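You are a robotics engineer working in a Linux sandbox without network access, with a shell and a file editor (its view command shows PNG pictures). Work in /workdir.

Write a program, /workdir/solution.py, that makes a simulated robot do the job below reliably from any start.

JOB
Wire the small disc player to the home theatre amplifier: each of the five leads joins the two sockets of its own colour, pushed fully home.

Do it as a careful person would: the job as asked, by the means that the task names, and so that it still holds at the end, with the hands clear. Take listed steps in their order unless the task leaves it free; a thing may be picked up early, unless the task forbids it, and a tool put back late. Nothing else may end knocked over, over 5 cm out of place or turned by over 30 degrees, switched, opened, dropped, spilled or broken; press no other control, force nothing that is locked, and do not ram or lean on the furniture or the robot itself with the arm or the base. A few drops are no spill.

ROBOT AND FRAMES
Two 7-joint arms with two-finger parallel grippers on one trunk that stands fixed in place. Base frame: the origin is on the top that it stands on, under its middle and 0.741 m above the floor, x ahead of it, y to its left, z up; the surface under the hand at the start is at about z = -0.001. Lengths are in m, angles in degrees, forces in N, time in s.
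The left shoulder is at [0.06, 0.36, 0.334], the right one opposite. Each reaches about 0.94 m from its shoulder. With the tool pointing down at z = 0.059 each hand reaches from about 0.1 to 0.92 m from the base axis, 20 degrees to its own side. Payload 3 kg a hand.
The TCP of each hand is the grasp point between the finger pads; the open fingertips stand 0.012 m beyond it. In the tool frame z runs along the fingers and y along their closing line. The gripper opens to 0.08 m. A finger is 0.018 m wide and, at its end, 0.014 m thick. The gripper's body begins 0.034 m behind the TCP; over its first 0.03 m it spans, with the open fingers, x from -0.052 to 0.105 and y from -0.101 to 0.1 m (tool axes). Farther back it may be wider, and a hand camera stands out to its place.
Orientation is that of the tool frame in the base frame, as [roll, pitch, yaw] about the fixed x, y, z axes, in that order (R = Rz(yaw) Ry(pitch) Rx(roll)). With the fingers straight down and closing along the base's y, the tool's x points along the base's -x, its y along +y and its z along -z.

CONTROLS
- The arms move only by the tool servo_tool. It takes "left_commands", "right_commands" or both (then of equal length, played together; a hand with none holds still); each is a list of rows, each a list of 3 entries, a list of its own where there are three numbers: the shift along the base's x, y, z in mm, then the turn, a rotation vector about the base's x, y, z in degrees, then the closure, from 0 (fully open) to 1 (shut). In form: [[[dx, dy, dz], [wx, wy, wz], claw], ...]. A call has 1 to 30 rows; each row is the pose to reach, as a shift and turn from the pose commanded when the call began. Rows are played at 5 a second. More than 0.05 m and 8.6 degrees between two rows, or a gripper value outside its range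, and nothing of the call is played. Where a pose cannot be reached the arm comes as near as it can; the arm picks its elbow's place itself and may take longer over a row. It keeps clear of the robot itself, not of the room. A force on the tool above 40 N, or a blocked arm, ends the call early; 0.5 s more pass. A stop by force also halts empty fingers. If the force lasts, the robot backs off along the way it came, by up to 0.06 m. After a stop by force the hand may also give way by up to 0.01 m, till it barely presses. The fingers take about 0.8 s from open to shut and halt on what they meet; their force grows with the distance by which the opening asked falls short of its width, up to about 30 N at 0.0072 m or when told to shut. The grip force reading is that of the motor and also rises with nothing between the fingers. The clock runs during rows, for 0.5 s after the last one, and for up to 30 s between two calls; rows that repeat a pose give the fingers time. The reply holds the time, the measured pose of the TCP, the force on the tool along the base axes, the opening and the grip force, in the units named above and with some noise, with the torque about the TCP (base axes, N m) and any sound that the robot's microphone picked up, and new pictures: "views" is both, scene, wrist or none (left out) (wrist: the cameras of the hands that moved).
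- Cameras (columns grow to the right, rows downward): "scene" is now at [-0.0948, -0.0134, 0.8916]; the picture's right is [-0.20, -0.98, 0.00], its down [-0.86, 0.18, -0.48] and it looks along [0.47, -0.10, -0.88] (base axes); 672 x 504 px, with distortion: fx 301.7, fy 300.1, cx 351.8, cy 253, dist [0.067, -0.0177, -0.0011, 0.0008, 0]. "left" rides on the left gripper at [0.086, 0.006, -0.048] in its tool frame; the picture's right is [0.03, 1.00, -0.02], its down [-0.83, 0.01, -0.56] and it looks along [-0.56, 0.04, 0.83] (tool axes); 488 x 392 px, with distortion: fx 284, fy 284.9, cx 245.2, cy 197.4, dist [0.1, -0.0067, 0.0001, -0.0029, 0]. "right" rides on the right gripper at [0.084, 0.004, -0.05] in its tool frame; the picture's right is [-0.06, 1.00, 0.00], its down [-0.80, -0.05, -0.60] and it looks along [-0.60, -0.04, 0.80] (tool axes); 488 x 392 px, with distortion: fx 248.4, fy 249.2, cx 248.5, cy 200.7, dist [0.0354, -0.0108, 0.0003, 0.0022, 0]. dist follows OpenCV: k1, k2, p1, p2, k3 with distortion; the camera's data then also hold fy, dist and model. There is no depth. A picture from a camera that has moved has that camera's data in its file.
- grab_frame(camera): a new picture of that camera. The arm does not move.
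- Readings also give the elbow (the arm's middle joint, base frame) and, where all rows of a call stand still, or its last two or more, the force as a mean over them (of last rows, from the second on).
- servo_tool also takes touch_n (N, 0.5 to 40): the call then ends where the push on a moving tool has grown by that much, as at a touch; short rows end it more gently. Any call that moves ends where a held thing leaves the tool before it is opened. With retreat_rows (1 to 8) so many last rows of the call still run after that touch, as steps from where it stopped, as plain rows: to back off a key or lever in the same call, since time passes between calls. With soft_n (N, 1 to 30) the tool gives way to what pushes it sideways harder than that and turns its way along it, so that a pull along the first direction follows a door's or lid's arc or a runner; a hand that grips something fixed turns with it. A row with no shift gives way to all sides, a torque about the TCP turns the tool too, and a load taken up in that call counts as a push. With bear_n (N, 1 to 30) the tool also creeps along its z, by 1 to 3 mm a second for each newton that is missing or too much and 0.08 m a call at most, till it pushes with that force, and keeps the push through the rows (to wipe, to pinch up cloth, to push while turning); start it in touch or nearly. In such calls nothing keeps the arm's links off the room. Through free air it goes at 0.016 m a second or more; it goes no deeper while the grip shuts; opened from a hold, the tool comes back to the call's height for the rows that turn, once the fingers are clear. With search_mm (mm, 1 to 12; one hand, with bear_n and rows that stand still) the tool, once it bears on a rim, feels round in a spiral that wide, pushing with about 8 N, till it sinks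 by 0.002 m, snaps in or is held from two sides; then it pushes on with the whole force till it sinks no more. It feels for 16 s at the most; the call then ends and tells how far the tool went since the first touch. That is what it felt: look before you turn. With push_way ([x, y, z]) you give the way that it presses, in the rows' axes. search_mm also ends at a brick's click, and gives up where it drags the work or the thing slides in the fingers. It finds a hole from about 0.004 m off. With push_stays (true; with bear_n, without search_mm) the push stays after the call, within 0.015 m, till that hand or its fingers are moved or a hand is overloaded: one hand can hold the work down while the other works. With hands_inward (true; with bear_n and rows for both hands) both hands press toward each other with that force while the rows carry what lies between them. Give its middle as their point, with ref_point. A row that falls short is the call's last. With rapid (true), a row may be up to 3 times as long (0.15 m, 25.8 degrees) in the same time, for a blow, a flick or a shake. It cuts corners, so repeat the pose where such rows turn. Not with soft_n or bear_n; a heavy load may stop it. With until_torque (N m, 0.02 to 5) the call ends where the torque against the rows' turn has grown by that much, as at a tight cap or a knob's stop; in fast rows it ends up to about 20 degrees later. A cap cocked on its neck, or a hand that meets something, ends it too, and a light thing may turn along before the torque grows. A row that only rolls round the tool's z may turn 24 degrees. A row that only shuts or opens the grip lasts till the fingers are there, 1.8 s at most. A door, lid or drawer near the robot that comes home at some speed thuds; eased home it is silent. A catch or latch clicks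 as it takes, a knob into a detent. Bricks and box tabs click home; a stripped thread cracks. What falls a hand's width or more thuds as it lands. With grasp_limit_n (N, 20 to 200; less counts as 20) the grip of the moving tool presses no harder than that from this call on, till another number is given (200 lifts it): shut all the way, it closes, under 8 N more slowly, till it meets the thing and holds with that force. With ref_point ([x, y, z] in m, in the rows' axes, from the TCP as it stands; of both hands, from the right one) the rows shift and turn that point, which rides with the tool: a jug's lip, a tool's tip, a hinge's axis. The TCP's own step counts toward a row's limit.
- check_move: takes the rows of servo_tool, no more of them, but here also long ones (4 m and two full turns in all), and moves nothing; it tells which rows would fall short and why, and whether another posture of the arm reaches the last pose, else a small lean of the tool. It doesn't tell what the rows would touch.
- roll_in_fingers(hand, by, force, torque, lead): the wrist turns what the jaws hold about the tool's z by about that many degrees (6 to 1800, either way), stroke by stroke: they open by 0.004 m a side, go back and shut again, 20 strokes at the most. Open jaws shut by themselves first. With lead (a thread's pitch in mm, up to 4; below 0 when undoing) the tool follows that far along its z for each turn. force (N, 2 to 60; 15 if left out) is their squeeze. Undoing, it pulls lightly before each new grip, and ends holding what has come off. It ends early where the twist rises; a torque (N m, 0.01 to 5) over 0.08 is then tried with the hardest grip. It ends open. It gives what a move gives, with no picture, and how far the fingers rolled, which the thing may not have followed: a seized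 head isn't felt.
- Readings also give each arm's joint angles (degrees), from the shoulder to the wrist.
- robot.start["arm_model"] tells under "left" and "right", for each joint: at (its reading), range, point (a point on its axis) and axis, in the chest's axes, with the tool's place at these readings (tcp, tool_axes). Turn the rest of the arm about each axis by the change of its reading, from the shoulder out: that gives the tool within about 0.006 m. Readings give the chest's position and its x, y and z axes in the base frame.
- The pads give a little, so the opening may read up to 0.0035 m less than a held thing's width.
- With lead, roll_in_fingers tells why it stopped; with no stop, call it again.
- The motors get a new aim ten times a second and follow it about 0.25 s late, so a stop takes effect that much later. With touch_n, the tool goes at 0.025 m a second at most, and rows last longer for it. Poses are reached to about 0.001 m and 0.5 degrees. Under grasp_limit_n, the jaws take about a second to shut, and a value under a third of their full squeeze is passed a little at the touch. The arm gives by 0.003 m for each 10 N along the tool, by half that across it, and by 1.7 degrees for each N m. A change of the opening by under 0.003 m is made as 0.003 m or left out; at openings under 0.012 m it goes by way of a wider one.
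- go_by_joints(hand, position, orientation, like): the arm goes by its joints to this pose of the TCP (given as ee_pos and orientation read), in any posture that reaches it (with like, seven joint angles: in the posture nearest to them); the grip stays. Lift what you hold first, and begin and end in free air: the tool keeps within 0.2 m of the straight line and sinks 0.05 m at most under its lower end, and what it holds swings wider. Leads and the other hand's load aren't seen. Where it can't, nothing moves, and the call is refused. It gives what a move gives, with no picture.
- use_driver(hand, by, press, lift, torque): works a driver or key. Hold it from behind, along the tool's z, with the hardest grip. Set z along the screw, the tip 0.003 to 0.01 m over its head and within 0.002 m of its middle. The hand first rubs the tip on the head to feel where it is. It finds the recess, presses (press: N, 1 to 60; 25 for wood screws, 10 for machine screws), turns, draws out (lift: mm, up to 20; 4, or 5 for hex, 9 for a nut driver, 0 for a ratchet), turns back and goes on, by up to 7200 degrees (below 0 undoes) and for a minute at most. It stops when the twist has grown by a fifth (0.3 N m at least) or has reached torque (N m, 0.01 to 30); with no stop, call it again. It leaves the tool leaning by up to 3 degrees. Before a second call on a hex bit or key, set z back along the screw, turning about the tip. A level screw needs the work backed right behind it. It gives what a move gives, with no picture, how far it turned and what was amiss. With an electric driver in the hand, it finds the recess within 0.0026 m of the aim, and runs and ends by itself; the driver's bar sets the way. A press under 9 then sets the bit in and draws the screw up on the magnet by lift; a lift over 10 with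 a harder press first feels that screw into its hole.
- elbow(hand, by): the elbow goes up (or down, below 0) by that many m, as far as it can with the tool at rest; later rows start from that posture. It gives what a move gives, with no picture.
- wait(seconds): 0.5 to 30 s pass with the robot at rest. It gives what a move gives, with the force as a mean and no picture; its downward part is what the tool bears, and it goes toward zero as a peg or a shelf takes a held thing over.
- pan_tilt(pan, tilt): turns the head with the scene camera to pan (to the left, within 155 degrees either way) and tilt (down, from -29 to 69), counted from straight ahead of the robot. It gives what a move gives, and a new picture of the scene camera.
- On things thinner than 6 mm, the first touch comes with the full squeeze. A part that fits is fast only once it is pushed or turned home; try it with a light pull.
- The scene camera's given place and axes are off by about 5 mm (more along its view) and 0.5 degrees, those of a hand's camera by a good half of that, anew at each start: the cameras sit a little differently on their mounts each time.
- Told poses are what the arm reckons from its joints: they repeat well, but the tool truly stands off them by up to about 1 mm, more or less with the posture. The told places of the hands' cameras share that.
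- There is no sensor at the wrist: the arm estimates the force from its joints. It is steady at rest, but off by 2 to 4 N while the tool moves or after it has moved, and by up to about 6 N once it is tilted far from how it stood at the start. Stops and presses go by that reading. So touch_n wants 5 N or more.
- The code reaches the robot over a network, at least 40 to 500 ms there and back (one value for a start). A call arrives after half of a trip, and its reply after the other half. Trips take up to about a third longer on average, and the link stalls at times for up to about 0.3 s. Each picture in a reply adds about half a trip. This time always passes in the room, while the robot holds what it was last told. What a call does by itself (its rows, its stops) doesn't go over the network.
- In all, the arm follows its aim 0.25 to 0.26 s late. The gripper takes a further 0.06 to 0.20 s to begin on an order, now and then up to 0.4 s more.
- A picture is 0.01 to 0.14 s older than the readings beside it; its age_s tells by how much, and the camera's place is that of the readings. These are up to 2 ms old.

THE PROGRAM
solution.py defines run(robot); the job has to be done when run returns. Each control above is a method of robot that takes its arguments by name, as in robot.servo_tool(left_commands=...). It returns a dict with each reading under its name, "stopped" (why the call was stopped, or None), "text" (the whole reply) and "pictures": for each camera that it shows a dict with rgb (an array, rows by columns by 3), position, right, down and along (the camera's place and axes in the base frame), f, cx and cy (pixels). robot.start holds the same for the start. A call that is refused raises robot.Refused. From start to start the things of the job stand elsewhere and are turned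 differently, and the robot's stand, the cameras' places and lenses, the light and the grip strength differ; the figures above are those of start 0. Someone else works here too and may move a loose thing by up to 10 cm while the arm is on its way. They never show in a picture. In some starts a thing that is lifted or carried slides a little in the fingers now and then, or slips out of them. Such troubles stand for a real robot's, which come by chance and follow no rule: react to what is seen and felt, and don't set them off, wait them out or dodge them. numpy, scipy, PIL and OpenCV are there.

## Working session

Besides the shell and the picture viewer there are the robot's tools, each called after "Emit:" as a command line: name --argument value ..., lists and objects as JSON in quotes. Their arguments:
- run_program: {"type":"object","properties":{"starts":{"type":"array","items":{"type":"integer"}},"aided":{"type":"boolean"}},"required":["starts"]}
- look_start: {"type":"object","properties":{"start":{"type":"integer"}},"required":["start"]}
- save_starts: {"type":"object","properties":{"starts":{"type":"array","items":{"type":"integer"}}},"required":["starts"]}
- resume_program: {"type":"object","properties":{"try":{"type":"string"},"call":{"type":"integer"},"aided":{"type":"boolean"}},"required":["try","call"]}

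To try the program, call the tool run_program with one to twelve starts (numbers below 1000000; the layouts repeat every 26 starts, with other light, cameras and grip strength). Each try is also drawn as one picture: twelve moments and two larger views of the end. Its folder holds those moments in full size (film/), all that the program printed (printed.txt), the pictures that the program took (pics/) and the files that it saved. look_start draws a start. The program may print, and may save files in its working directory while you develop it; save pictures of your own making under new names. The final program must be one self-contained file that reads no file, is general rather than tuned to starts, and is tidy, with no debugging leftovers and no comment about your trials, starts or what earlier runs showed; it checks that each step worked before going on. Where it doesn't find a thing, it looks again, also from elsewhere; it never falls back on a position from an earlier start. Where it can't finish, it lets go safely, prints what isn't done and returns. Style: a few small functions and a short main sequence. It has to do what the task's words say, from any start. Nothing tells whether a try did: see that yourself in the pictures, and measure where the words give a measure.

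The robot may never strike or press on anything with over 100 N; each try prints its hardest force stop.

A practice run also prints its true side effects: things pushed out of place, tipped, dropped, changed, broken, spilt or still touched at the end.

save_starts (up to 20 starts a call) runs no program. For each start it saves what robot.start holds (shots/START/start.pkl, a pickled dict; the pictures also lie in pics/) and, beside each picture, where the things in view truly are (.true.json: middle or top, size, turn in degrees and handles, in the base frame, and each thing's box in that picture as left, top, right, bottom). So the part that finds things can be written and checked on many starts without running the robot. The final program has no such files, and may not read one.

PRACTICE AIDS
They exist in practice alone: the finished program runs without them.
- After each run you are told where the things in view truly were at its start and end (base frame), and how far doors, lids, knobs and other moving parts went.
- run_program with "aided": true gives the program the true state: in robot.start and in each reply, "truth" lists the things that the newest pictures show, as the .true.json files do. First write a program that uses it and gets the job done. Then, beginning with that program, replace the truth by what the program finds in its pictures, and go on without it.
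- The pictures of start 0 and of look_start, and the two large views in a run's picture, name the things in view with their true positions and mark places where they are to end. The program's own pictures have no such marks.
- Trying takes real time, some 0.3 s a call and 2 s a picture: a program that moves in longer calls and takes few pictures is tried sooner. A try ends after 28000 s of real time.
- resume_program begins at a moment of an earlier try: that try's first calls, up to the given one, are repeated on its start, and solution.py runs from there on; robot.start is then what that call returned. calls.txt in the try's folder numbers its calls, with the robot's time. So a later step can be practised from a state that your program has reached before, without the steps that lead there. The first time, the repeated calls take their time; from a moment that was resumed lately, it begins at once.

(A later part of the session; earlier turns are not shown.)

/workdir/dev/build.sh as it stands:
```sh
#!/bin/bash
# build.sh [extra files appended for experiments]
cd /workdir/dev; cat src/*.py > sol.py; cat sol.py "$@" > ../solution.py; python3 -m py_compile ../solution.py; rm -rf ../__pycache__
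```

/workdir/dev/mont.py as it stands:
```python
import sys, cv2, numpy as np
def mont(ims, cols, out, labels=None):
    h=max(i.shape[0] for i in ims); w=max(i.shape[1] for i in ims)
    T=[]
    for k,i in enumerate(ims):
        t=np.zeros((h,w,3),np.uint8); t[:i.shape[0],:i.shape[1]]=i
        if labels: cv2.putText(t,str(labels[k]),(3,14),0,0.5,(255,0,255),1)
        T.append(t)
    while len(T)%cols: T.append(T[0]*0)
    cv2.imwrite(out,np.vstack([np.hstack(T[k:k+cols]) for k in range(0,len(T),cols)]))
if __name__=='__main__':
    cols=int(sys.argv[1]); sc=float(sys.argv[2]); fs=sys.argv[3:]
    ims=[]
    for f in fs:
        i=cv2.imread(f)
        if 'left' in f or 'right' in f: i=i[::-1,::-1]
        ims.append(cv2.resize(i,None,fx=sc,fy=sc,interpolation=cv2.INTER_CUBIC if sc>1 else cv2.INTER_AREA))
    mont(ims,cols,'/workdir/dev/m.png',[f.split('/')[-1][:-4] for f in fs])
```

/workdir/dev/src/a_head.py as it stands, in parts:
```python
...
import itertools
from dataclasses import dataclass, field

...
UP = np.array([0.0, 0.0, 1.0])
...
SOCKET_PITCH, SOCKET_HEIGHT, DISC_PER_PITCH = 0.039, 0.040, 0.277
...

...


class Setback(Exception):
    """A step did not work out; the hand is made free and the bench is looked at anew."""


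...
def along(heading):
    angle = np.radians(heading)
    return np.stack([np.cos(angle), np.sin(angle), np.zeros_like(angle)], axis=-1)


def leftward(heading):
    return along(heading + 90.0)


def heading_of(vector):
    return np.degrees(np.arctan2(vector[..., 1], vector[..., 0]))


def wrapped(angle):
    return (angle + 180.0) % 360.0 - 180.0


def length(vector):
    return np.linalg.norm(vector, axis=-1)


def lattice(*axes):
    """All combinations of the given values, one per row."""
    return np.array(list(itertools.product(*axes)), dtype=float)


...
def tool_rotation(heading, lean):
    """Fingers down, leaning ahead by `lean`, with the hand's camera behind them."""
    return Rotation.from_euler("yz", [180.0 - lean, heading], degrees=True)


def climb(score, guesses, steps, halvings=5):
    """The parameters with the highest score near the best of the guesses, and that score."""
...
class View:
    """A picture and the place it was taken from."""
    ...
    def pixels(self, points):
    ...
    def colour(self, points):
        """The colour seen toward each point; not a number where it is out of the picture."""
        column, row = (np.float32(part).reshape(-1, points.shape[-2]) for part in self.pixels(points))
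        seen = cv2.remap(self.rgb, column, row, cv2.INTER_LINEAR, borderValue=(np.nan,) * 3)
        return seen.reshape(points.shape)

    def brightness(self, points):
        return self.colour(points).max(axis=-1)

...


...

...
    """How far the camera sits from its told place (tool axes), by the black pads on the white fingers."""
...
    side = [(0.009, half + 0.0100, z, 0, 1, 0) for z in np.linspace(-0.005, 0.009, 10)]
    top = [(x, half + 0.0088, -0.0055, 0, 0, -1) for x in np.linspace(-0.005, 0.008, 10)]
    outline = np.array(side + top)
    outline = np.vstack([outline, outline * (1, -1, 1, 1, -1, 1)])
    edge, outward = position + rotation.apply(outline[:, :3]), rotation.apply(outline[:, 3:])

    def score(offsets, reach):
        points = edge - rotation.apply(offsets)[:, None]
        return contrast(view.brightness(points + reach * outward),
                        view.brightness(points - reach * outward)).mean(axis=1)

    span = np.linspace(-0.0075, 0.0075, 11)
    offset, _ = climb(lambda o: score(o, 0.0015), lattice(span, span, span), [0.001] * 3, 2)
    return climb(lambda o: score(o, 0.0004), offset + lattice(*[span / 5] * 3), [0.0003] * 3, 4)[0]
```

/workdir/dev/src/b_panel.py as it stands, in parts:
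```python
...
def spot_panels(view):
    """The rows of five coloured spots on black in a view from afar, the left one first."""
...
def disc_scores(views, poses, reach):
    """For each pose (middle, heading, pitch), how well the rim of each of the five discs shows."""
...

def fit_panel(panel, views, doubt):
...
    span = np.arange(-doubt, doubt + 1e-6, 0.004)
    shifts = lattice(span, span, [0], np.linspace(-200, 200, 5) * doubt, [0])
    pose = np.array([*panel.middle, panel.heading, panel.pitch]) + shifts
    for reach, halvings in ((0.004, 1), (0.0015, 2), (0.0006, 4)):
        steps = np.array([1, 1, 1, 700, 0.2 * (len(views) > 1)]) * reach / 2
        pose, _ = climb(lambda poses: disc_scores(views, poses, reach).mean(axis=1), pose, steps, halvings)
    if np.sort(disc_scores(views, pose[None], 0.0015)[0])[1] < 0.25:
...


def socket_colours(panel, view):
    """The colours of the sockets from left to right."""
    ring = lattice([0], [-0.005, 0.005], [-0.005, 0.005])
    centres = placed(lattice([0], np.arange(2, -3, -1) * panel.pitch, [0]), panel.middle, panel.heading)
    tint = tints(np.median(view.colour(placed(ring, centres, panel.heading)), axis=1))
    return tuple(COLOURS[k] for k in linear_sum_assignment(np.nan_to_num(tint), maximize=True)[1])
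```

View /workdir/dev/m.png

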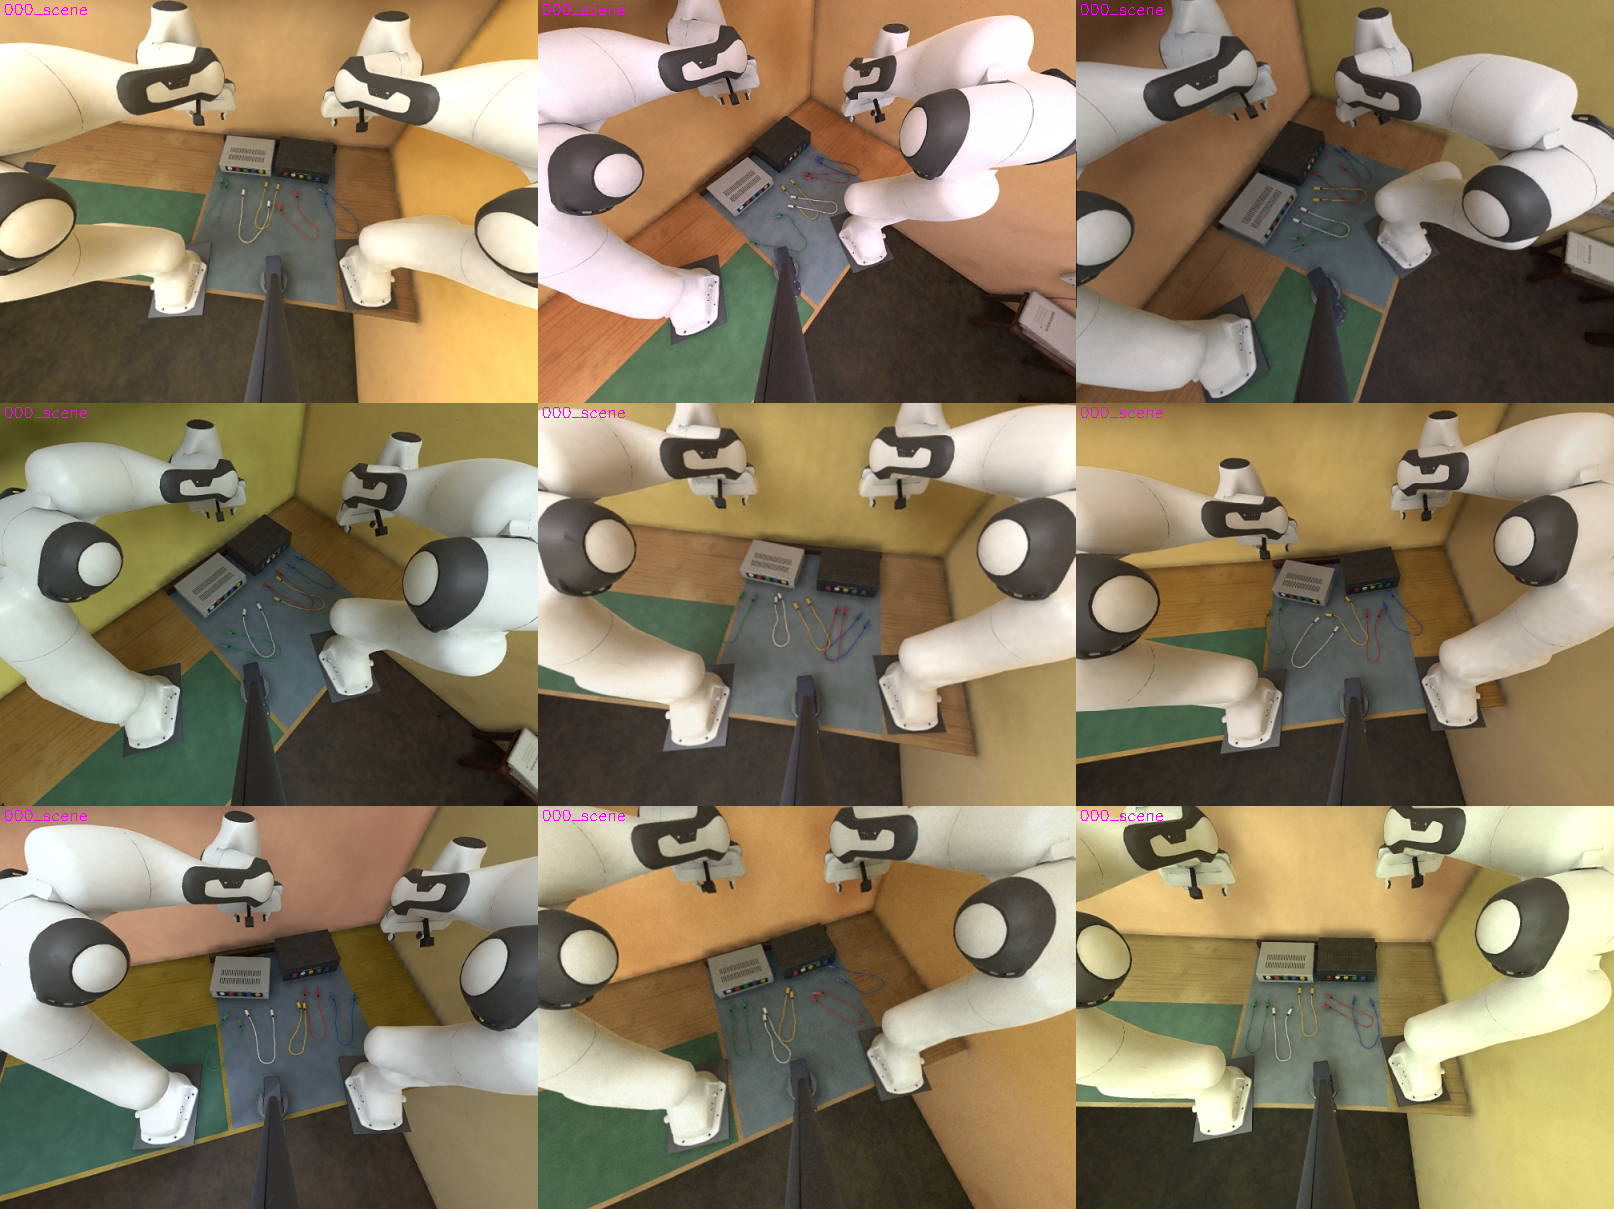

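```bash
cd /workdir/dev; df -h /workdir | tail -1
cat > src/c_arm.py <<'E'
# ---------------------------------------------------------------- arms

class Arm:
    """One arm and its newest readings. Poses are a position, a heading and a lean."""

    def __init__(self, robot, side):
        self.robot, self.side, self.sign = robot, side, 1 if side == "left" else -1
        self.shoulder = SHOULDER * (1, self.sign, 1)
        self.opening, self.parked = WIDE_OPEN, False
        self.read(robot.start)
        self.rest_bearing = heading_of(self.position - self.shoulder)
        self.camera_offset = camera_offset(View(robot.start["pictures"][side]), self)

    def read(self, reply):
        self.position, self.force, self.elbow, self.gap = (
            np.array(reply[f"{self.side}_{name}"]) for name in ("ee_pos", "wrist_force", "elbow", "finger_gap"))
        self.rotation = Rotation.from_euler("xyz", reply[f"{self.side}_orientation"], degrees=True)
        _, across, fingers = self.rotation.as_matrix().T
        self.heading = self.unwound(self.position, heading_of(across) - 90.0)
        self.lean = np.degrees(np.arctan2(fingers @ along(self.heading), -fingers[2]))
        return reply

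    def wrist_turn(self, position, heading):
        """Roughly the angle of the last joint, within half a turn of the middle of its range."""
        turn = self.sign * (heading - heading_of(position - self.shoulder))
        return wrapped(turn - WRIST_MIDDLE) + WRIST_MIDDLE

    def unwound(self, position, heading):
        return heading_of(position - self.shoulder) + self.sign * self.wrist_turn(position, heading)

    def strain(self, position, heading):
        """How awkward a pose near the bench is for this arm; above 1 it is out of reach."""
        radius = length((position - self.shoulder)[..., :2])
        return np.maximum(np.abs(radius - 0.53) / 0.25, np.abs(self.wrist_turn(position, heading) - WRIST_MIDDLE) / 155)

    def move(self, position=None, heading=None, lean=None, opening=None, step=0.04, hold=0, **guards):
        """Go straight to a pose; what is left out stays as it is. Gives the last reply."""
        self.opening, self.parked = self.opening if opening is None else opening, False
        turning = heading is not None
        goal = np.array([*(self.position if position is None else position), self.heading, self.lean])
        if turning:
            goal[3:] = self.unwound(goal[:3], heading), lean
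        while True:
            here = np.array([*self.position, self.heading, self.lean])
            count = int(np.ceil(max(length((goal - here)[:3]) / step, length((goal - here)[3:]) / 7.0, 0.5)))
            rows = [[(1000 * (pose[:3] - self.position)).tolist(),
                     (turning * (tool_rotation(*pose[3:]) * self.rotation.inv()).as_rotvec(degrees=True)).tolist(),
                     1 - self.opening / WIDE_OPEN] for pose in np.linspace(here, goal, count + 1)[1:25]]
            commands = {f"{self.side}_commands": rows + rows[-1:] * hold}
            reply = self.read(self.robot.servo_tool(**commands, **guards))
            if reply["stopped"] or count == len(rows):
                return reply

    def reach(self, position, heading, lean, **options):
        """A move through free air, which has to arrive."""
        if self.move(position, heading, lean, **options)["stopped"] or length(position - self.position) > 0.012:
            raise Setback(f"the {self.side} hand did not get where it was sent")
        if abs((self.elbow - self.shoulder) @ leftward(heading_of(position - self.shoulder))) > 0.07:
            self.read(self.robot.elbow(hand=self.side, by=0.2))

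    def swing(self, position, heading, lean):
        """A long way through free air, ending with the elbow up."""
        like = [-self.sign * heading_of(position - self.shoulder), 0, 0, 130, 0, 50, self.wrist_turn(position, heading)]
        try:
            self.read(self.robot.go_by_joints(
                hand=self.side, position=position.tolist(), like=[float(angle) for angle in like],
                orientation=tool_rotation(heading, lean).as_euler("xyz", degrees=True).tolist()))
        except self.robot.Refused:
            pass
        self.parked = False
        if length(position - self.position) > 0.005:
            self.reach(position, heading, lean)

    def park(self):
        """Go high above the bench, out of the other arm's way."""
        if not self.parked:
            self.swing(self.shoulder + 0.38 * along(self.rest_bearing) + 0.31 * UP, self.rest_bearing, 0.0)
        self.parked = True

    def look(self):
        self.move()
        picture = self.robot.grab_frame(camera=self.side)["pictures"][self.side]
        return View(picture, self.rotation.apply(self.camera_offset))

    def look_past_fingers(self):
        view = self.look()
        finger = lattice([-0.013, 0.013], [self.gap / 2 - 0.002, self.gap / 2 + 0.019], [-0.034, 0.014])
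        finger[2::4, 1] += 0.015
        for side in (-1, 1):
            view.blank(self.position + self.rotation.apply(finger * (1, side, 1)))
        return view


E
cat > src/e_bench.py <<'E'
# ---------------------------------------------------------------- the boxes

class Bench:
    """The two arms, and what is known of the two boxes and the top they stand on."""

    def __init__(self, robot):
        self.robot = robot
        self.arms = [Arm(robot, "left"), Arm(robot, "right")]
        self.panels, self.top = [], 0.0

    @property
    def heading(self):
        return np.mean([panel.heading for panel in self.panels])

    def point(self, ahead, left, up):
        """A place counted from the top, midway between the two rows of sockets."""
        middle = np.mean([panel.middle for panel in self.panels], axis=0) * (1, 1, 0)
        return middle + ahead * along(self.heading) + left * leftward(self.heading) + (self.top + up) * UP

    def above(self, point, height):
        return np.array([point[0], point[1], self.top + height])

    def take_arm(self, arm):
        for other in self.arms:
            if other is not arm:
                other.park()
        return arm


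def find_boxes(bench):
    """Spot both rows of sockets with the head camera, turning the head if they do not show."""
    bench.panels = spot_panels(View(bench.robot.start["pictures"]["scene"]))
    for pan, tilt in ((0, 60), (-25, 55), (25, 55), (0, 45)):
        if len(bench.panels) == 2:
            return
        for arm in bench.arms:
            arm.reach(arm.position + 0.05 * UP, arm.heading, arm.lean)
        bench.panels = spot_panels(View(bench.robot.pan_tilt(pan=pan, tilt=tilt)["pictures"]["scene"]))
    if len(bench.panels) < 2:
        raise Setback("the two rows of sockets were not found")


def measure_panel(bench, arm, panel, doubt):
    """Look at a row of sockets from two sides and fit it anew."""
    views = []
    for side in (-0.035, 0.035):
        place = panel.middle - 0.085 * along(panel.heading) + side * leftward(panel.heading)
        (arm.swing if arm.parked or arm.position[2] > 0.2 else arm.reach)(bench.above(place, TRAVEL_HEIGHT), panel.heading, LEAN)
        views.append(arm.look())
    fit_panel(panel, views, doubt)
    return views[-1]


def seat_box(bench, arm, panel, first_side):
    """Ease a box back against the rail, by one end and then by the other."""
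    for side in (first_side, -first_side):
        ahead = along(panel.heading)
        start = bench.above(panel.middle + 0.1 * side * leftward(panel.heading) - 0.02 * ahead, 0.067)
        arm.reach(bench.above(start - 0.01 * ahead, 0.1), panel.heading, LEAN, opening=0.004)
        arm.reach(start, panel.heading, LEAN, step=0.02)
        arm.move(start + 0.085 * ahead, step=0.002, touch_n=16)
        arm.move(arm.position - 0.015 * ahead, step=0.02)
        arm.reach(bench.above(panel.middle - 0.085 * ahead, TRAVEL_HEIGHT), panel.heading, LEAN, opening=WIDE_OPEN)
        fit_panel(panel, [arm.look()], 0.05)


def prepare_boxes(bench):
    """Measure both boxes and seat them, the heavy one first: it shows how the rail runs."""
    player, amplifier = bench.panels
    for panel in (amplifier, player):
        arm = bench.take_arm(min(bench.arms, key=lambda arm: max(arm.strain(p.middle, p.heading) for p in bench.panels)))
        view = measure_panel(bench, arm, panel, 0.055)
        panel.colours, bench.top = socket_colours(panel, view), panel.middle[2] - SOCKET_HEIGHT
        seat_box(bench, arm, panel, 1 if panel.heading > amplifier.heading else -1)
        measure_panel(bench, arm, panel, 0.008)


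def survey(bench):
    """Each hand looks down on its own half of the bench."""
    for arm in sorted(bench.arms, key=lambda arm: arm.parked):
        arm.swing(bench.point(-0.11, 0.16 * arm.sign, 0.26), bench.heading, -25.0)
    return [arm.look_past_fingers() for arm in bench.arms]


E
python3 - <<'E'
import re
p='/workdir/dev/src/a_head.py'; s=open(p).read()
s=s.replace('''

class Setback''','''
# The robot. Leaning ahead keeps the hand's body off the boxes and its camera off the bench.
SHOULDER, WRIST_MIDDLE, WIDE_OPEN = np.array([0.06, 0.36, 0.334]), -45.0, 0.08
LEAN, TRAVEL_HEIGHT = 14.0, 0.135


class Setback''')
s=s.replace('''        return self.colour(points).max(axis=-1)
''','''        return self.colour(points).max(axis=-1)

    def blank(self, corners):
        """Strike out the part of the picture that a convex body covers."""
        outline = cv2.convexHull(np.stack(self.pixels(corners), axis=-1).astype(np.int32))
        cv2.fillConvexPoly(self.rgb, outline, (np.nan,) * 3)
''')
s=s.replace('def camera_offset(view, position, rotation, gap):','def camera_offset(view, arm):').replace('    half = gap / 2\n','    position, rotation, half = arm.position, arm.rotation, arm.gap / 2\n').replace('[0.0003] * 3, 4)\n','[0.0003] * 3, 4)[0]\n\n')
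s=s.replace('dataclass, field, replace','dataclass, field')
open(p,'w').write(s)
p='/workdir/dev/src/b_panel.py'; s=open(p).read()
a=s.index('def fit_panel'); b=s.index('def socket_colours')
s=s[:a]+'''def fit_panel(panel, views, doubt):
    """Move a panel to where it shows in near views, within `doubt` of where it was thought to be."""
    span = np.arange(-doubt, doubt + 1e-6, 0.004)
    shifts = lattice(span, span, [0], np.linspace(-200, 200, 5) * doubt, [0])
    pose = np.array([*panel.middle, panel.heading, panel.pitch]) + shifts
    for reach, halvings in ((0.004, 1), (0.0015, 2), (0.0006, 4)):
        steps = np.array([1, 1, 1, 700, 0.2 * (len(views) > 1)]) * reach / 2
        pose, _ = climb(lambda poses: disc_scores(views, poses, reach).mean(axis=1), pose, steps, halvings)
    if np.sort(disc_scores(views, pose[None], 0.0015)[0])[1] < 0.25:
        raise Setback("a row of sockets does not show where it should")
    panel.middle, panel.heading, panel.pitch = pose[:3], pose[3], pose[4]


'''+s[b:]
open(p,'w').write(s)
E
cat > dbg.py <<'E'


# ======== development only
import pickle as _pk, zlib as _z, time as _t, traceback as _tb
np.set_printoptions(precision=4, suppress=True, linewidth=200)
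_LOG=[]
class _Spy:
    def __init__(s, robot):
        s._r=robot; s.Refused=robot.Refused; s.start=robot.start; s._note('start',{},robot.start)
    def _note(s,name,kw,r):
        d=dict(r)
        d['pictures']={c:{**{k:v for k,v in p.items() if k!='rgb'},'crc':_z.crc32(np.ascontiguousarray(p['rgb']).tobytes())} for c,p in (r.get('pictures') or {}).items()}
        st=[f.name for f in _tb.extract_stack()[:-2] if 'solution' in f.filename or f.filename.startswith('<')]
        _LOG.append((name,kw,d,st))
        h=kw.get('hand') or kw.get('camera') or ('left' if 'left_commands' in kw else 'right')
        if name!='grab_frame' and h+'_ee_pos' in r:
            print(f"#{len(_LOG)-1} {'/'.join(x for x in st if x not in('run','_run','move'))[-48:]} {name[:5]} {h[0]} t{r['t']} p{r[h+'_ee_pos']} o{r[h+'_orientation']} F{r[h+'_wrist_force']} g{r[h+'_finger_gap']} {r.get('heard') or ''} {(r.get('stopped') or '')[:150]}")
        else: print(f"#{len(_LOG)-1} {name} {h}")
    def __getattr__(s,name):
        f=getattr(s._r,name)
        def g(**kw):
            try: r=f(**kw)
            except s.Refused as e:
                _LOG.append((name,kw,str(e),[])); print('REFUSED',name,str(e)[:300]); raise
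            s._note(name,kw,r); return r
        return g
_run=run
def run(robot):
    try: _run(_Spy(robot))
    finally: _pk.dump(_LOG,open('log.pkl','wb'))
E
cat > x1.py <<'E'
def run(robot):
    bench=Bench(robot)
    print('offsets',[a.camera_offset for a in bench.arms])
    find_boxes(bench); print(bench.panels)
    prepare_boxes(bench); print(bench.panels,bench.top)
    survey(bench)
    for a in bench.arms: print(camera_offset(View(robot.grab_frame(camera=a.side)['pictures'][a.side]),a))
_fp=fit_panel
def fit_panel(panel,views,doubt):
    t=_t.time(); _fp(panel,views,doubt)
    print('   FIT',panel.middle,'%.2f %.5f'%(panel.heading,panel.pitch),disc_scores(views,np.array([[*panel.middle,panel.heading,panel.pitch]]),0.0015)[0],'%.1fs'%(_t.time()-t))
    for x in _LOG[-1][2].get('truth',[]):
        if 'signal' not in x['name']: print('   TRUE',x['name'][:5],np.array(x['centre'])-along(x['yaw']+90.)*x['size'][1]/2,x['yaw']+90,x['size'])
E
./build.sh x1.py dbg.py
```

```text
/dev/vda        252G  1.6G   80G   2% /
```

Emit:
run_program --starts '[1,3,16]' --aided true

```text
start 1: the program crashed; ended at 2 s after 2 calls; force stops 0; side effects: none; picture: runs/010_start1/film.png
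truly, at the start (base frame, m): green signal lead middle [0.333, 0.255, -0.006]; green signal plug middle [0.47, 0.243, -0.003], turned 83.0 degrees; green signal plug middle [0.448, 0.217, -0.003], turned 82.0 degrees; white signal lead middle [0.245, 0.099, -0.005]; white signal plug middle [0.4, 0.136, -0.003], turned 86.0 degrees; white signal plug middle [0.336, 0.016, -0.003], turned 87.0 degrees; yellow signal lead middle [0.309, 0.03, -0.006]; yellow signal plug middle [0.441, 0.026, -0.003], turned 76.0 degrees; yellow signal plug middle [0.427, -0.03, -0.003], turned 76.0 degrees; red signal lead middle [0.242, -0.131, -0.006]; red signal plug middle [0.319, -0.033, -0.003], turned 110.0 degrees; red signal plug middle [0.386, -0.116, -0.003], turned 98.0 degrees; blue signal lead middle [0.266, -0.315, -0.006]; blue signal plug middle [0.342, -0.245, -0.003], turned 107.0 degrees; blue signal plug middle [0.394, -0.245, -0.003], turned 143.0 degrees; home theatre amplifier middle [0.549, -0.162, 0.04], turned -102.0 degrees
truly, at the end (base frame, m): green signal lead middle [0.333, 0.255, -0.006]; green signal plug middle [0.47, 0.243, -0.003], turned 83.0 degrees; green signal plug middle [0.448, 0.217, -0.003], turned 82.0 degrees; white signal lead middle [0.245, 0.099, -0.005]; white signal plug middle [0.4, 0.136, -0.003], turned 86.0 degrees; white signal plug middle [0.336, 0.016, -0.003], turned 87.0 degrees; yellow signal lead middle [0.309, 0.03, -0.006]; yellow signal plug middle [0.441, 0.026, -0.003], turned 76.0 degrees; yellow signal plug middle [0.427, -0.03, -0.003], turned 76.0 degrees; red signal lead middle [0.242, -0.131, -0.006]; red signal plug middle [0.319, -0.033, -0.003], turned 110.0 degrees; red signal plug middle [0.386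, -0.116, -0.003], turned 98.0 degrees; blue signal lead middle [0.266, -0.315, -0.006]; blue signal plug middle [0.342, -0.245, -0.003], turned 107.0 degrees; blue signal plug middle [0.394, -0.245, -0.003], turned 143.0 degrees; small disc player middle [0.594, 0.113, 0.025], turned -99.0 degrees
#0 _run_module_as_main/_run_code start r t0.0 p[0.4526, -0.2637, 0.3681] o[180.0, 0.0, 180.0] F[0.0, 0.0, 0.0] g0.08  
offsets [array([-0.0022,  0.0009, -0.0021]), array([-0.0033,  0.002 ,  0.0054])]
[Panel(middle=array([0.51 , 0.095, 0.036]), heading=np.float64(-6.75), pitch=0.039, colours=(), filled=set()), Panel(middle=array([ 0.4645, -0.1375,  0.036 ]), heading=np.float64(-10.125), pitch=0.039, colours=(), filled=set())]
#1 main/_run_code/prepare_boxes/take_arm/park/swing go_by r t1.6 p[0.4619, -0.2555, 0.4863] o[180.0, -0.6, -173.5] F[0.9, 0.6, 1.4] g0.08  stopped (right hand): the arm was blocked; the commanded pose is now the measured one
#2 run_code/prepare_boxes/take_arm/park/swing/reach servo r t2.5 p[0.4606, -0.2556, 0.4863] o[180.0, -0.9, -173.3] F[-0.2, 0.6, -0.6] g0.08  stopped in row 2 (right hand): the arm was blocked (hand on something outside); the commanded pose is now the measured one
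Traceback (most recent call last):
  File "solution.py", line 464, in run
    try: _run(_Spy(robot))
         ~~~~^^^^^^^^^^^^^
  File "solution.py", line 427, in run
    prepare_boxes(bench); print(bench.panels,bench.top)
    ~~~~~~~~~~~~~^^^^^^^
  File "solution.py", line 409, in prepare_boxes
    arm = bench.take_arm(min(bench.arms, key=lambda arm: max(arm.strain(p.middle, p.heading) for p in bench.panels)))
  File "solution.py", line 364, in take_arm
    other.park()
    ~~~~~~~~~~^^
  File "solution.py", line 322, in park
    self.swing(self.shoulder + 0.38 * along(self.rest_bearing) + 0.31 * UP, self.rest_bearing, 0.0)
    ~~~~~~~~~~^^^^^^^^^^^^^^^^^^^^^^^^^^^^^^^^^^^^^^^^^^^^^^^^^^^^^^^^^^^^^^^^^^^^^^^^^^^^^^^^^^^^^
  File "solution.py", line 317, in swing
    self.reach(position, heading, lean)
    ~~~~~~~~~~^^^^^^^^^^^^^^^^^^^^^^^^^
  File "solution.py", line 302, in reach
    raise Setback(f"the {self.side} hand did not get where it was sent")
<run_path>.Setback: the right hand did not get where it was sent

start 3: the program crashed; ended at 3 s after 2 calls; force stops 1, the hardest at 316 N; side effects: none; picture: runs/010_start3/film.png
truly, at the start (base frame, m): green signal lead middle [0.204, -0.106, -0.003]; green signal plug middle [0.209, 0.017, -0.002], turned 177.0 degrees; green signal plug middle [0.255, 0.016, -0.002], turned 149.0 degrees; white signal lead middle [0.231, -0.128, -0.003]; white signal plug middle [0.321, -0.026, -0.002], turned 124.0 degrees; white signal plug middle [0.35, -0.076, -0.002], turned 121.0 degrees; yellow signal lead middle [0.319, -0.268, -0.004]; yellow signal plug middle [0.364, -0.143, -0.002], turned 148.0 degrees; yellow signal plug middle [0.414, -0.174, -0.002], turned 148.0 degrees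; red signal lead middle [0.347, -0.286, 0.0]; red signal plug middle [0.487, -0.208, -0.002], turned 105.0 degrees; red signal plug middle [0.454, -0.332, -0.002], turned 104.0 degrees; blue signal lead middle [0.425, -0.396, -0.005]; blue signal plug middle [0.555, -0.36, -0.002], turned 108.0 degrees; blue signal plug middle [0.549, -0.394, -0.002], turned 99.0 degrees; home theatre amplifier middle [0.612, -0.167, 0.041], turned -54.0 degrees
truly, at the end (base frame, m): green signal lead middle [0.204, -0.106, -0.003]; green signal plug middle [0.209, 0.017, -0.002], turned 177.0 degrees; green signal plug middle [0.255, 0.016, -0.002], turned 149.0 degrees; white signal lead middle [0.231, -0.128, -0.003]; white signal plug middle [0.321, -0.026, -0.002], turned 124.0 degrees; white signal plug middle [0.35, -0.076, -0.002], turned 121.0 degrees; yellow signal lead middle [0.319, -0.268, -0.004]; yellow signal plug middle [0.364, -0.143, -0.002], turned 148.0 degrees; yellow signal plug middle [0.414, -0.174, -0.002], turned 148.0 degrees; red signal lead middle [0.347, -0.286, 0.0]; red signal plug middle [0.487, -0.208, -0.002], turned 105.0 degrees; red signal plug middle [0.454, -0.332, -0.002], turned 104.0 degrees; blue signal lead middle [0.425, -0.396, -0.005]; blue signal plug middle [0.555, -0.36, -0.002], turned 108.0 degrees; blue signal plug middle [0.549, -0.394, -0.002], turned 99.0 degrees; home theatre amplifier middle [0.612, -0.167, 0.041], turned -54.0 degrees
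#0 _run_module_as_main/_run_code start r t0.0 p[0.3687, -0.3844, 0.343] o[180.0, 0.0, 180.0] F[0.0, 0.0, 0.0] g0.08  
offsets [array([-0.0005, -0.003 ,  0.0046]), array([ 0.0022,  0.0015, -0.0006])]
[Panel(middle=array([ 0.376 , -0.0025,  0.036 ]), heading=np.float64(35.25), pitch=0.039, colours=(), filled=set()), Panel(middle=array([ 0.5325, -0.2135,  0.036 ]), heading=np.float64(36.75), pitch=0.039, colours=(), filled=set())]
#1 main/_run_code/prepare_boxes/take_arm/park/swing go_by l t1.5 p[0.496, -0.0188, 0.4838] o[179.6, 0.7, 165.7] F[-0.9, -0.5, 0.8] g0.08  stopped (left hand): the force on the tool passed its limit at 316 N (the readings are from after the stop); the commanded pose is now the measured on
#2 run_code/prepare_boxes/take_arm/park/swing/reach servo l t2.6 p[0.4895, -0.0135, 0.4835] o[179.2, -0.1, 164.8] F[0.7, -1.3, 0.6] g0.08  stopped in row 2 (left hand): the arm was blocked; the commanded pose is now the measured one
Traceback (most recent call last):
  File "solution.py", line 464, in run
    try: _run(_Spy(robot))
         ~~~~^^^^^^^^^^^^^
  File "solution.py", line 427, in run
    prepare_boxes(bench); print(bench.panels,bench.top)
    ~~~~~~~~~~~~~^^^^^^^
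  File "solution.py", line 409, in prepare_boxes
    arm = bench.take_arm(min(bench.arms, key=lambda arm: max(arm.strain(p.middle, p.heading) for p in bench.panels)))
  File "solution.py", line 364, in take_arm
    other.park()
    ~~~~~~~~~~^^
  File "solution.py", line 322, in park
    self.swing(self.shoulder + 0.38 * along(self.rest_bearing) + 0.31 * UP, self.rest_bearing, 0.0)
    ~~~~~~~~~~^^^^^^^^^^^^^^^^^^^^^^^^^^^^^^^^^^^^^^^^^^^^^^^^^^^^^^^^^^^^^^^^^^^^^^^^^^^^^^^^^^^^^
  File "solution.py", line 317, in swing
    self.reach(position, heading, lean)
    ~~~~~~~~~~^^^^^^^^^^^^^^^^^^^^^^^^^
  File "solution.py", line 302, in reach
    raise Setback(f"the {self.side} hand did not get where it was sent")
<run_path>.Setback: the left hand did not get where it was sent

start 16: the program crashed; ended at 2 s after 2 calls; force stops 0; side effects: none; picture: runs/010_start16/film.png
truly, at the start (base frame, m): green signal lead middle [0.22, 0.195, -0.005]; green signal plug middle [0.353, 0.183, -0.002], turned 53.0 degrees; green signal plug middle [0.322, 0.122, -0.002], turned 97.0 degrees; white signal lead middle [0.239, 0.022, -0.005]; white signal plug middle [0.368, 0.094, -0.002], turned 115.0 degrees; white signal plug middle [0.362, -0.013, -0.002], turned 95.0 degrees; yellow signal lead middle [0.265, -0.124, -0.005]; yellow signal plug middle [0.392, -0.131, -0.002], turned 104.0 degrees; yellow signal plug middle [0.388, -0.154, -0.002], turned 91.0 degrees; red signal lead middle [0.326, -0.195, -0.005]; red signal plug middle [0.458, -0.165, -0.002], turned 82.0 degrees; red signal plug middle [0.451, -0.223, -0.002], turned 82.0 degrees; blue signal lead middle [0.298, -0.313, -0.005]; blue signal plug middle [0.427, -0.283,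 -0.002], turned 102.0 degrees; blue signal plug middle [0.421, -0.38, -0.002], turned 71.0 degrees; small disc player middle [0.529, 0.112, 0.026], turned -95.0 degrees
truly, at the end (base frame, m): green signal lead middle [0.22, 0.195, -0.005]; green signal plug middle [0.353, 0.183, -0.002], turned 53.0 degrees; green signal plug middle [0.322, 0.122, -0.002], turned 97.0 degrees; white signal lead middle [0.239, 0.022, -0.005]; white signal plug middle [0.368, 0.094, -0.002], turned 115.0 degrees; white signal plug middle [0.362, -0.013, -0.002], turned 95.0 degrees; yellow signal lead middle [0.265, -0.124, -0.005]; yellow signal plug middle [0.392, -0.131, -0.002], turned 104.0 degrees; yellow signal plug middle [0.388, -0.154, -0.002], turned 91.0 degrees; red signal lead middle [0.326, -0.195, -0.005]; red signal plug middle [0.458, -0.165, -0.002], turned 82.0 degrees; red signal plug middle [0.451, -0.223, -0.002], turned 82.0 degrees; blue signal lead middle [0.298, -0.313, -0.005]; blue signal plug middle [0.427, -0.283, -0.002], turned 102.0 degrees; blue signal plug middle [0.421, -0.38, -0.002], turned 71.0 degrees; home theatre amplifier middle [0.627, -0.181, 0.04], turned -80.0 degrees
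#0 _run_module_as_main/_run_code start r t0.0 p[0.4771, -0.4736, 0.2936] o[-179.9, 0.1, -180.0] F[0.0, 0.0, 0.0] g0.08  
offsets [array([ 0.0003, -0.0002, -0.0008]), array([ 0.0018,  0.0005, -0.0048])]
[Panel(middle=array([0.449, 0.092, 0.036]), heading=np.float64(-0.75), pitch=0.039, colours=(), filled=set()), Panel(middle=array([ 0.5525, -0.1895,  0.036 ]), heading=np.float64(11.25), pitch=0.039, colours=(), filled=set())]
#1 main/_run_code/prepare_boxes/take_arm/park/swing go_by l t1.5 p[0.4961, 0.083, 0.487] o[178.9, -0.3, 164.8] F[1.1, 1.3, 1.2] g0.08  stopped (left hand): the arm was blocked; the commanded pose is now the measured one
#2 run_code/prepare_boxes/take_arm/park/swing/reach servo l t2.4 p[0.4895, 0.0859, 0.4874] o[179.0, -1.3, 163.9] F[0.7, -0.5, 0.2] g0.08  stopped in row 2 (left hand): the arm was blocked; the commanded pose is now the measured one
Traceback (most recent call last):
  File "solution.py", line 464, in run
    try: _run(_Spy(robot))
         ~~~~^^^^^^^^^^^^^
  File "solution.py", line 427, in run
    prepare_boxes(bench); print(bench.panels,bench.top)
    ~~~~~~~~~~~~~^^^^^^^
  File "solution.py", line 409, in prepare_boxes
    arm = bench.take_arm(min(bench.arms, key=lambda arm: max(arm.strain(p.middle, p.heading) for p in bench.panels)))
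  File "solution.py", line 364, in take_arm
    other.park()
    ~~~~~~~~~~^^
  File "solution.py", line 322, in park
    self.swing(self.shoulder + 0.38 * along(self.rest_bearing) + 0.31 * UP, self.rest_bearing, 0.0)
    ~~~~~~~~~~^^^^^^^^^^^^^^^^^^^^^^^^^^^^^^^^^^^^^^^^^^^^^^^^^^^^^^^^^^^^^^^^^^^^^^^^^^^^^^^^^^^^^
  File "solution.py", line 317, in swing
    self.reach(position, heading, lean)
    ~~~~~~~~~~^^^^^^^^^^^^^^^^^^^^^^^^^
  File "solution.py", line 302, in reach
    raise Setback(f"the {self.side} hand did not get where it was sent")
<run_path>.Setback: the left hand did not get where it was sent
```

View /workdir/runs/010_start1/film.png

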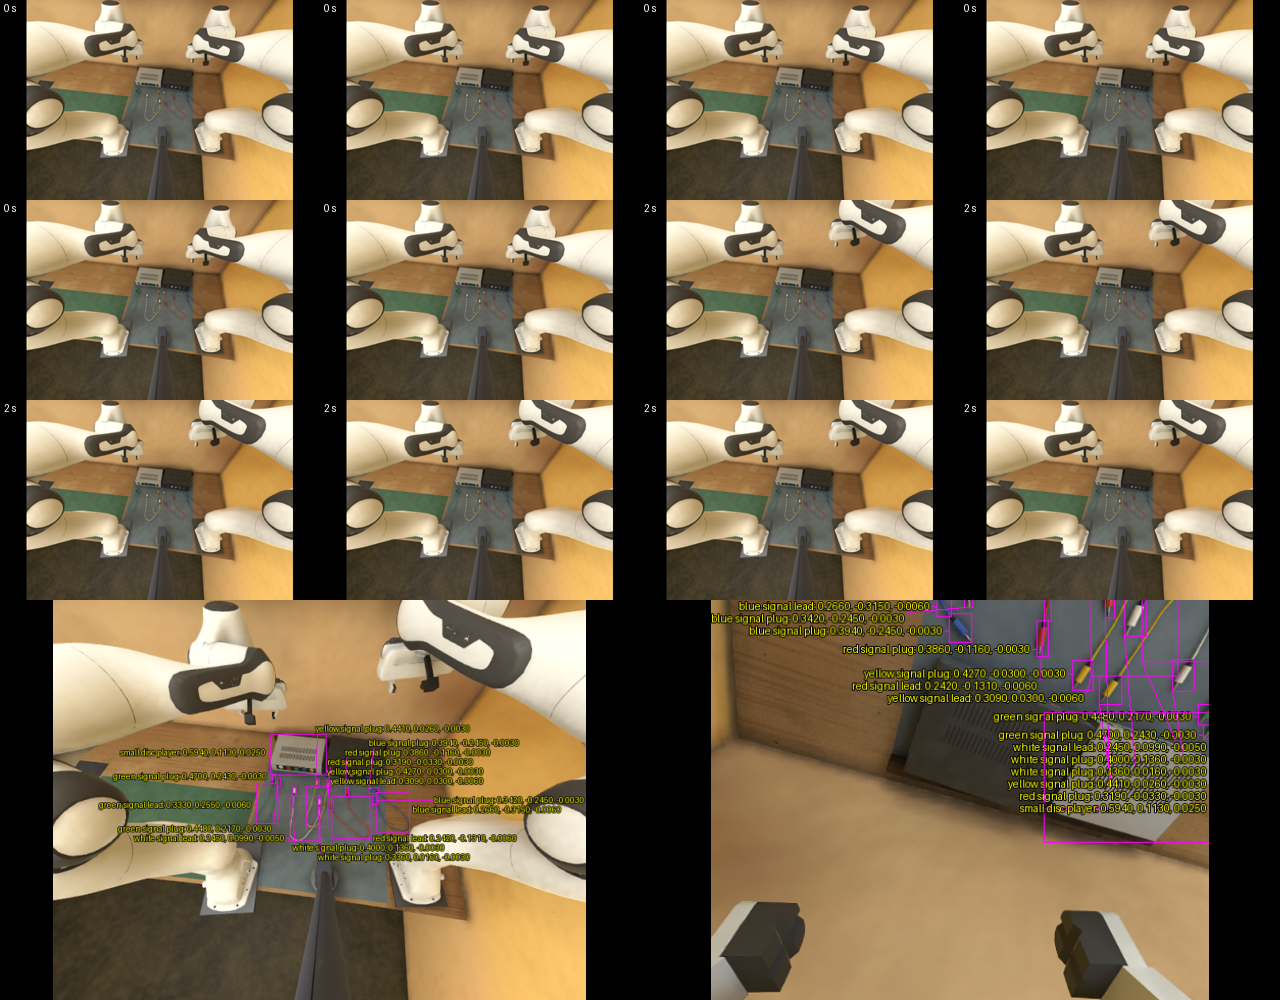

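```bash
cd /workdir; ls runs/010_start1/film; grep -h "" runs/010_start1/printed.txt | head -5 | cut -c1-400
```

```text
00_0s.png
01_0s.png
02_0s.png
03_0s.png
04_0s.png
05_0s.png
06_2s.png
07_2s.png
08_2s.png
09_2s.png
10_2s.png
11_2s.png
#0 _run_module_as_main/_run_code start r t0.0 p[0.4526, -0.2637, 0.3681] o[180.0, 0.0, 180.0] F[0.0, 0.0, 0.0] g0.08  
offsets [array([-0.0022,  0.0009, -0.0021]), array([-0.0033,  0.002 ,  0.0054])]
[Panel(middle=array([0.51 , 0.095, 0.036]), heading=np.float64(-6.75), pitch=0.039, colours=(), filled=set()), Panel(middle=array([ 0.4645, -0.1375,  0.036 ]), heading=np.float64(-10.125), pitch=0.039, colours=(), filled=set())]
#1 main/_run_code/prepare_boxes/take_arm/park/swing go_by r t1.6 p[0.4619, -0.2555, 0.4863] o[180.0, -0.6, -173.5] F[0.9, 0.6, 1.4] g0.08  stopped (right hand): the arm was blocked; the commanded pose is now the measured one
#2 run_code/prepare_boxes/take_arm/park/swing/reach servo r t2.5 p[0.4606, -0.2556, 0.4863] o[180.0, -0.9, -173.3] F[-0.2, 0.6, -0.6] g0.08  stopped in row 2 (right hand): the arm was blocked (hand on something outside); the commanded pose is now the measured one
```

```bash
cd /workdir/dev; cat > x2.py <<'E'
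def run(robot):
    for p,t in ((0,15),(-60,15),(60,15),(-130,30),(130,30)):
        robot.pan_tilt(pan=p,tilt=t)
E
sed -i "s/ or f.filename.startswith('<')//" dbg.py; ./build.sh x2.py dbg.py
```

```text
(no output)
```

Emit:
run_program --starts '[1]' --aided true

```text
start 1: the program ran to its end; ended at 13 s after 5 calls; force stops 0; side effects: none; picture: runs/011_start1/film.png
truly, at the start (base frame, m): green signal lead middle [0.333, 0.255, -0.006]; green signal plug middle [0.47, 0.243, -0.003], turned 83.0 degrees; green signal plug middle [0.448, 0.217, -0.003], turned 82.0 degrees; white signal lead middle [0.245, 0.099, -0.005]; white signal plug middle [0.4, 0.136, -0.003], turned 86.0 degrees; white signal plug middle [0.336, 0.016, -0.003], turned 87.0 degrees; yellow signal lead middle [0.309, 0.03, -0.006]; yellow signal plug middle [0.441, 0.026, -0.003], turned 76.0 degrees; yellow signal plug middle [0.427, -0.03, -0.003], turned 76.0 degrees; red signal lead middle [0.242, -0.131, -0.006]; red signal plug middle [0.319, -0.033, -0.003], turned 110.0 degrees; red signal plug middle [0.386, -0.116, -0.003], turned 98.0 degrees; blue signal lead middle [0.266, -0.315, -0.006]; blue signal plug middle [0.342, -0.245, -0.003], turned 107.0 degrees; blue signal plug middle [0.394, -0.245, -0.003], turned 143.0 degrees; home theatre amplifier middle [0.549, -0.162, 0.04], turned -102.0 degrees
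truly, at the end (base frame, m): green signal lead middle [0.333, 0.255, -0.006]; green signal plug middle [0.47, 0.243, -0.003], turned 83.0 degrees; green signal plug middle [0.448, 0.217, -0.003], turned 82.0 degrees; white signal plug middle [0.4, 0.136, -0.003], turned 86.0 degrees; white signal plug middle [0.336, 0.016, -0.003], turned 87.0 degrees; yellow signal lead middle [0.309, 0.03, -0.006]; yellow signal plug middle [0.441, 0.026, -0.003], turned 76.0 degrees; yellow signal plug middle [0.427, -0.03, -0.003], turned 76.0 degrees; red signal lead middle [0.242, -0.131, -0.006]; red signal plug middle [0.386, -0.116, -0.003], turned 98.0 degrees; blue signal lead middle [0.266, -0.315, -0.006]; blue signal plug middle [0.342, -0.245, -0.003], turned 107.0 degrees; blue signal plug middle [0.394, -0.245, -0.003], turned 143.0 degrees; home theatre amplifier middle [0.549, -0.162, 0.04], turned -102.0 degrees; small disc player middle [0.594, 0.113, 0.025], turned -99.0 degrees
#0  start r t0.0 p[0.4526, -0.2637, 0.3681] o[180.0, 0.0, 180.0] F[0.0, 0.0, 0.0] g0.08  
#1  pan_t r t1.7 p[0.4526, -0.2637, 0.3681] o[180.0, 0.0, 180.0] F[0.3, 0.0, 0.1] g0.08  
#2  pan_t r t3.5 p[0.4526, -0.2637, 0.3681] o[180.0, 0.0, 180.0] F[0.3, 0.0, 0.1] g0.08  
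#3  pan_t r t6.0 p[0.4526, -0.2637, 0.3681] o[180.0, 0.0, 180.0] F[0.3, 0.0, 0.1] g0.08  
#4  pan_t r t9.3 p[0.4526, -0.2637, 0.3681] o[180.0, 0.0, 180.0] F[0.3, -0.1, 0.2] g0.08  
#5  pan_t r t13.4 p[0.4526, -0.2637, 0.3681] o[180.0, 0.0, 180.0] F[0.4, -0.1, 0.3] g0.08
```

```bash
cd /workdir/dev; python3 mont.py 3 0.8 ../runs/011_start1/pics/*scene.png
```

```text
(no output)
```

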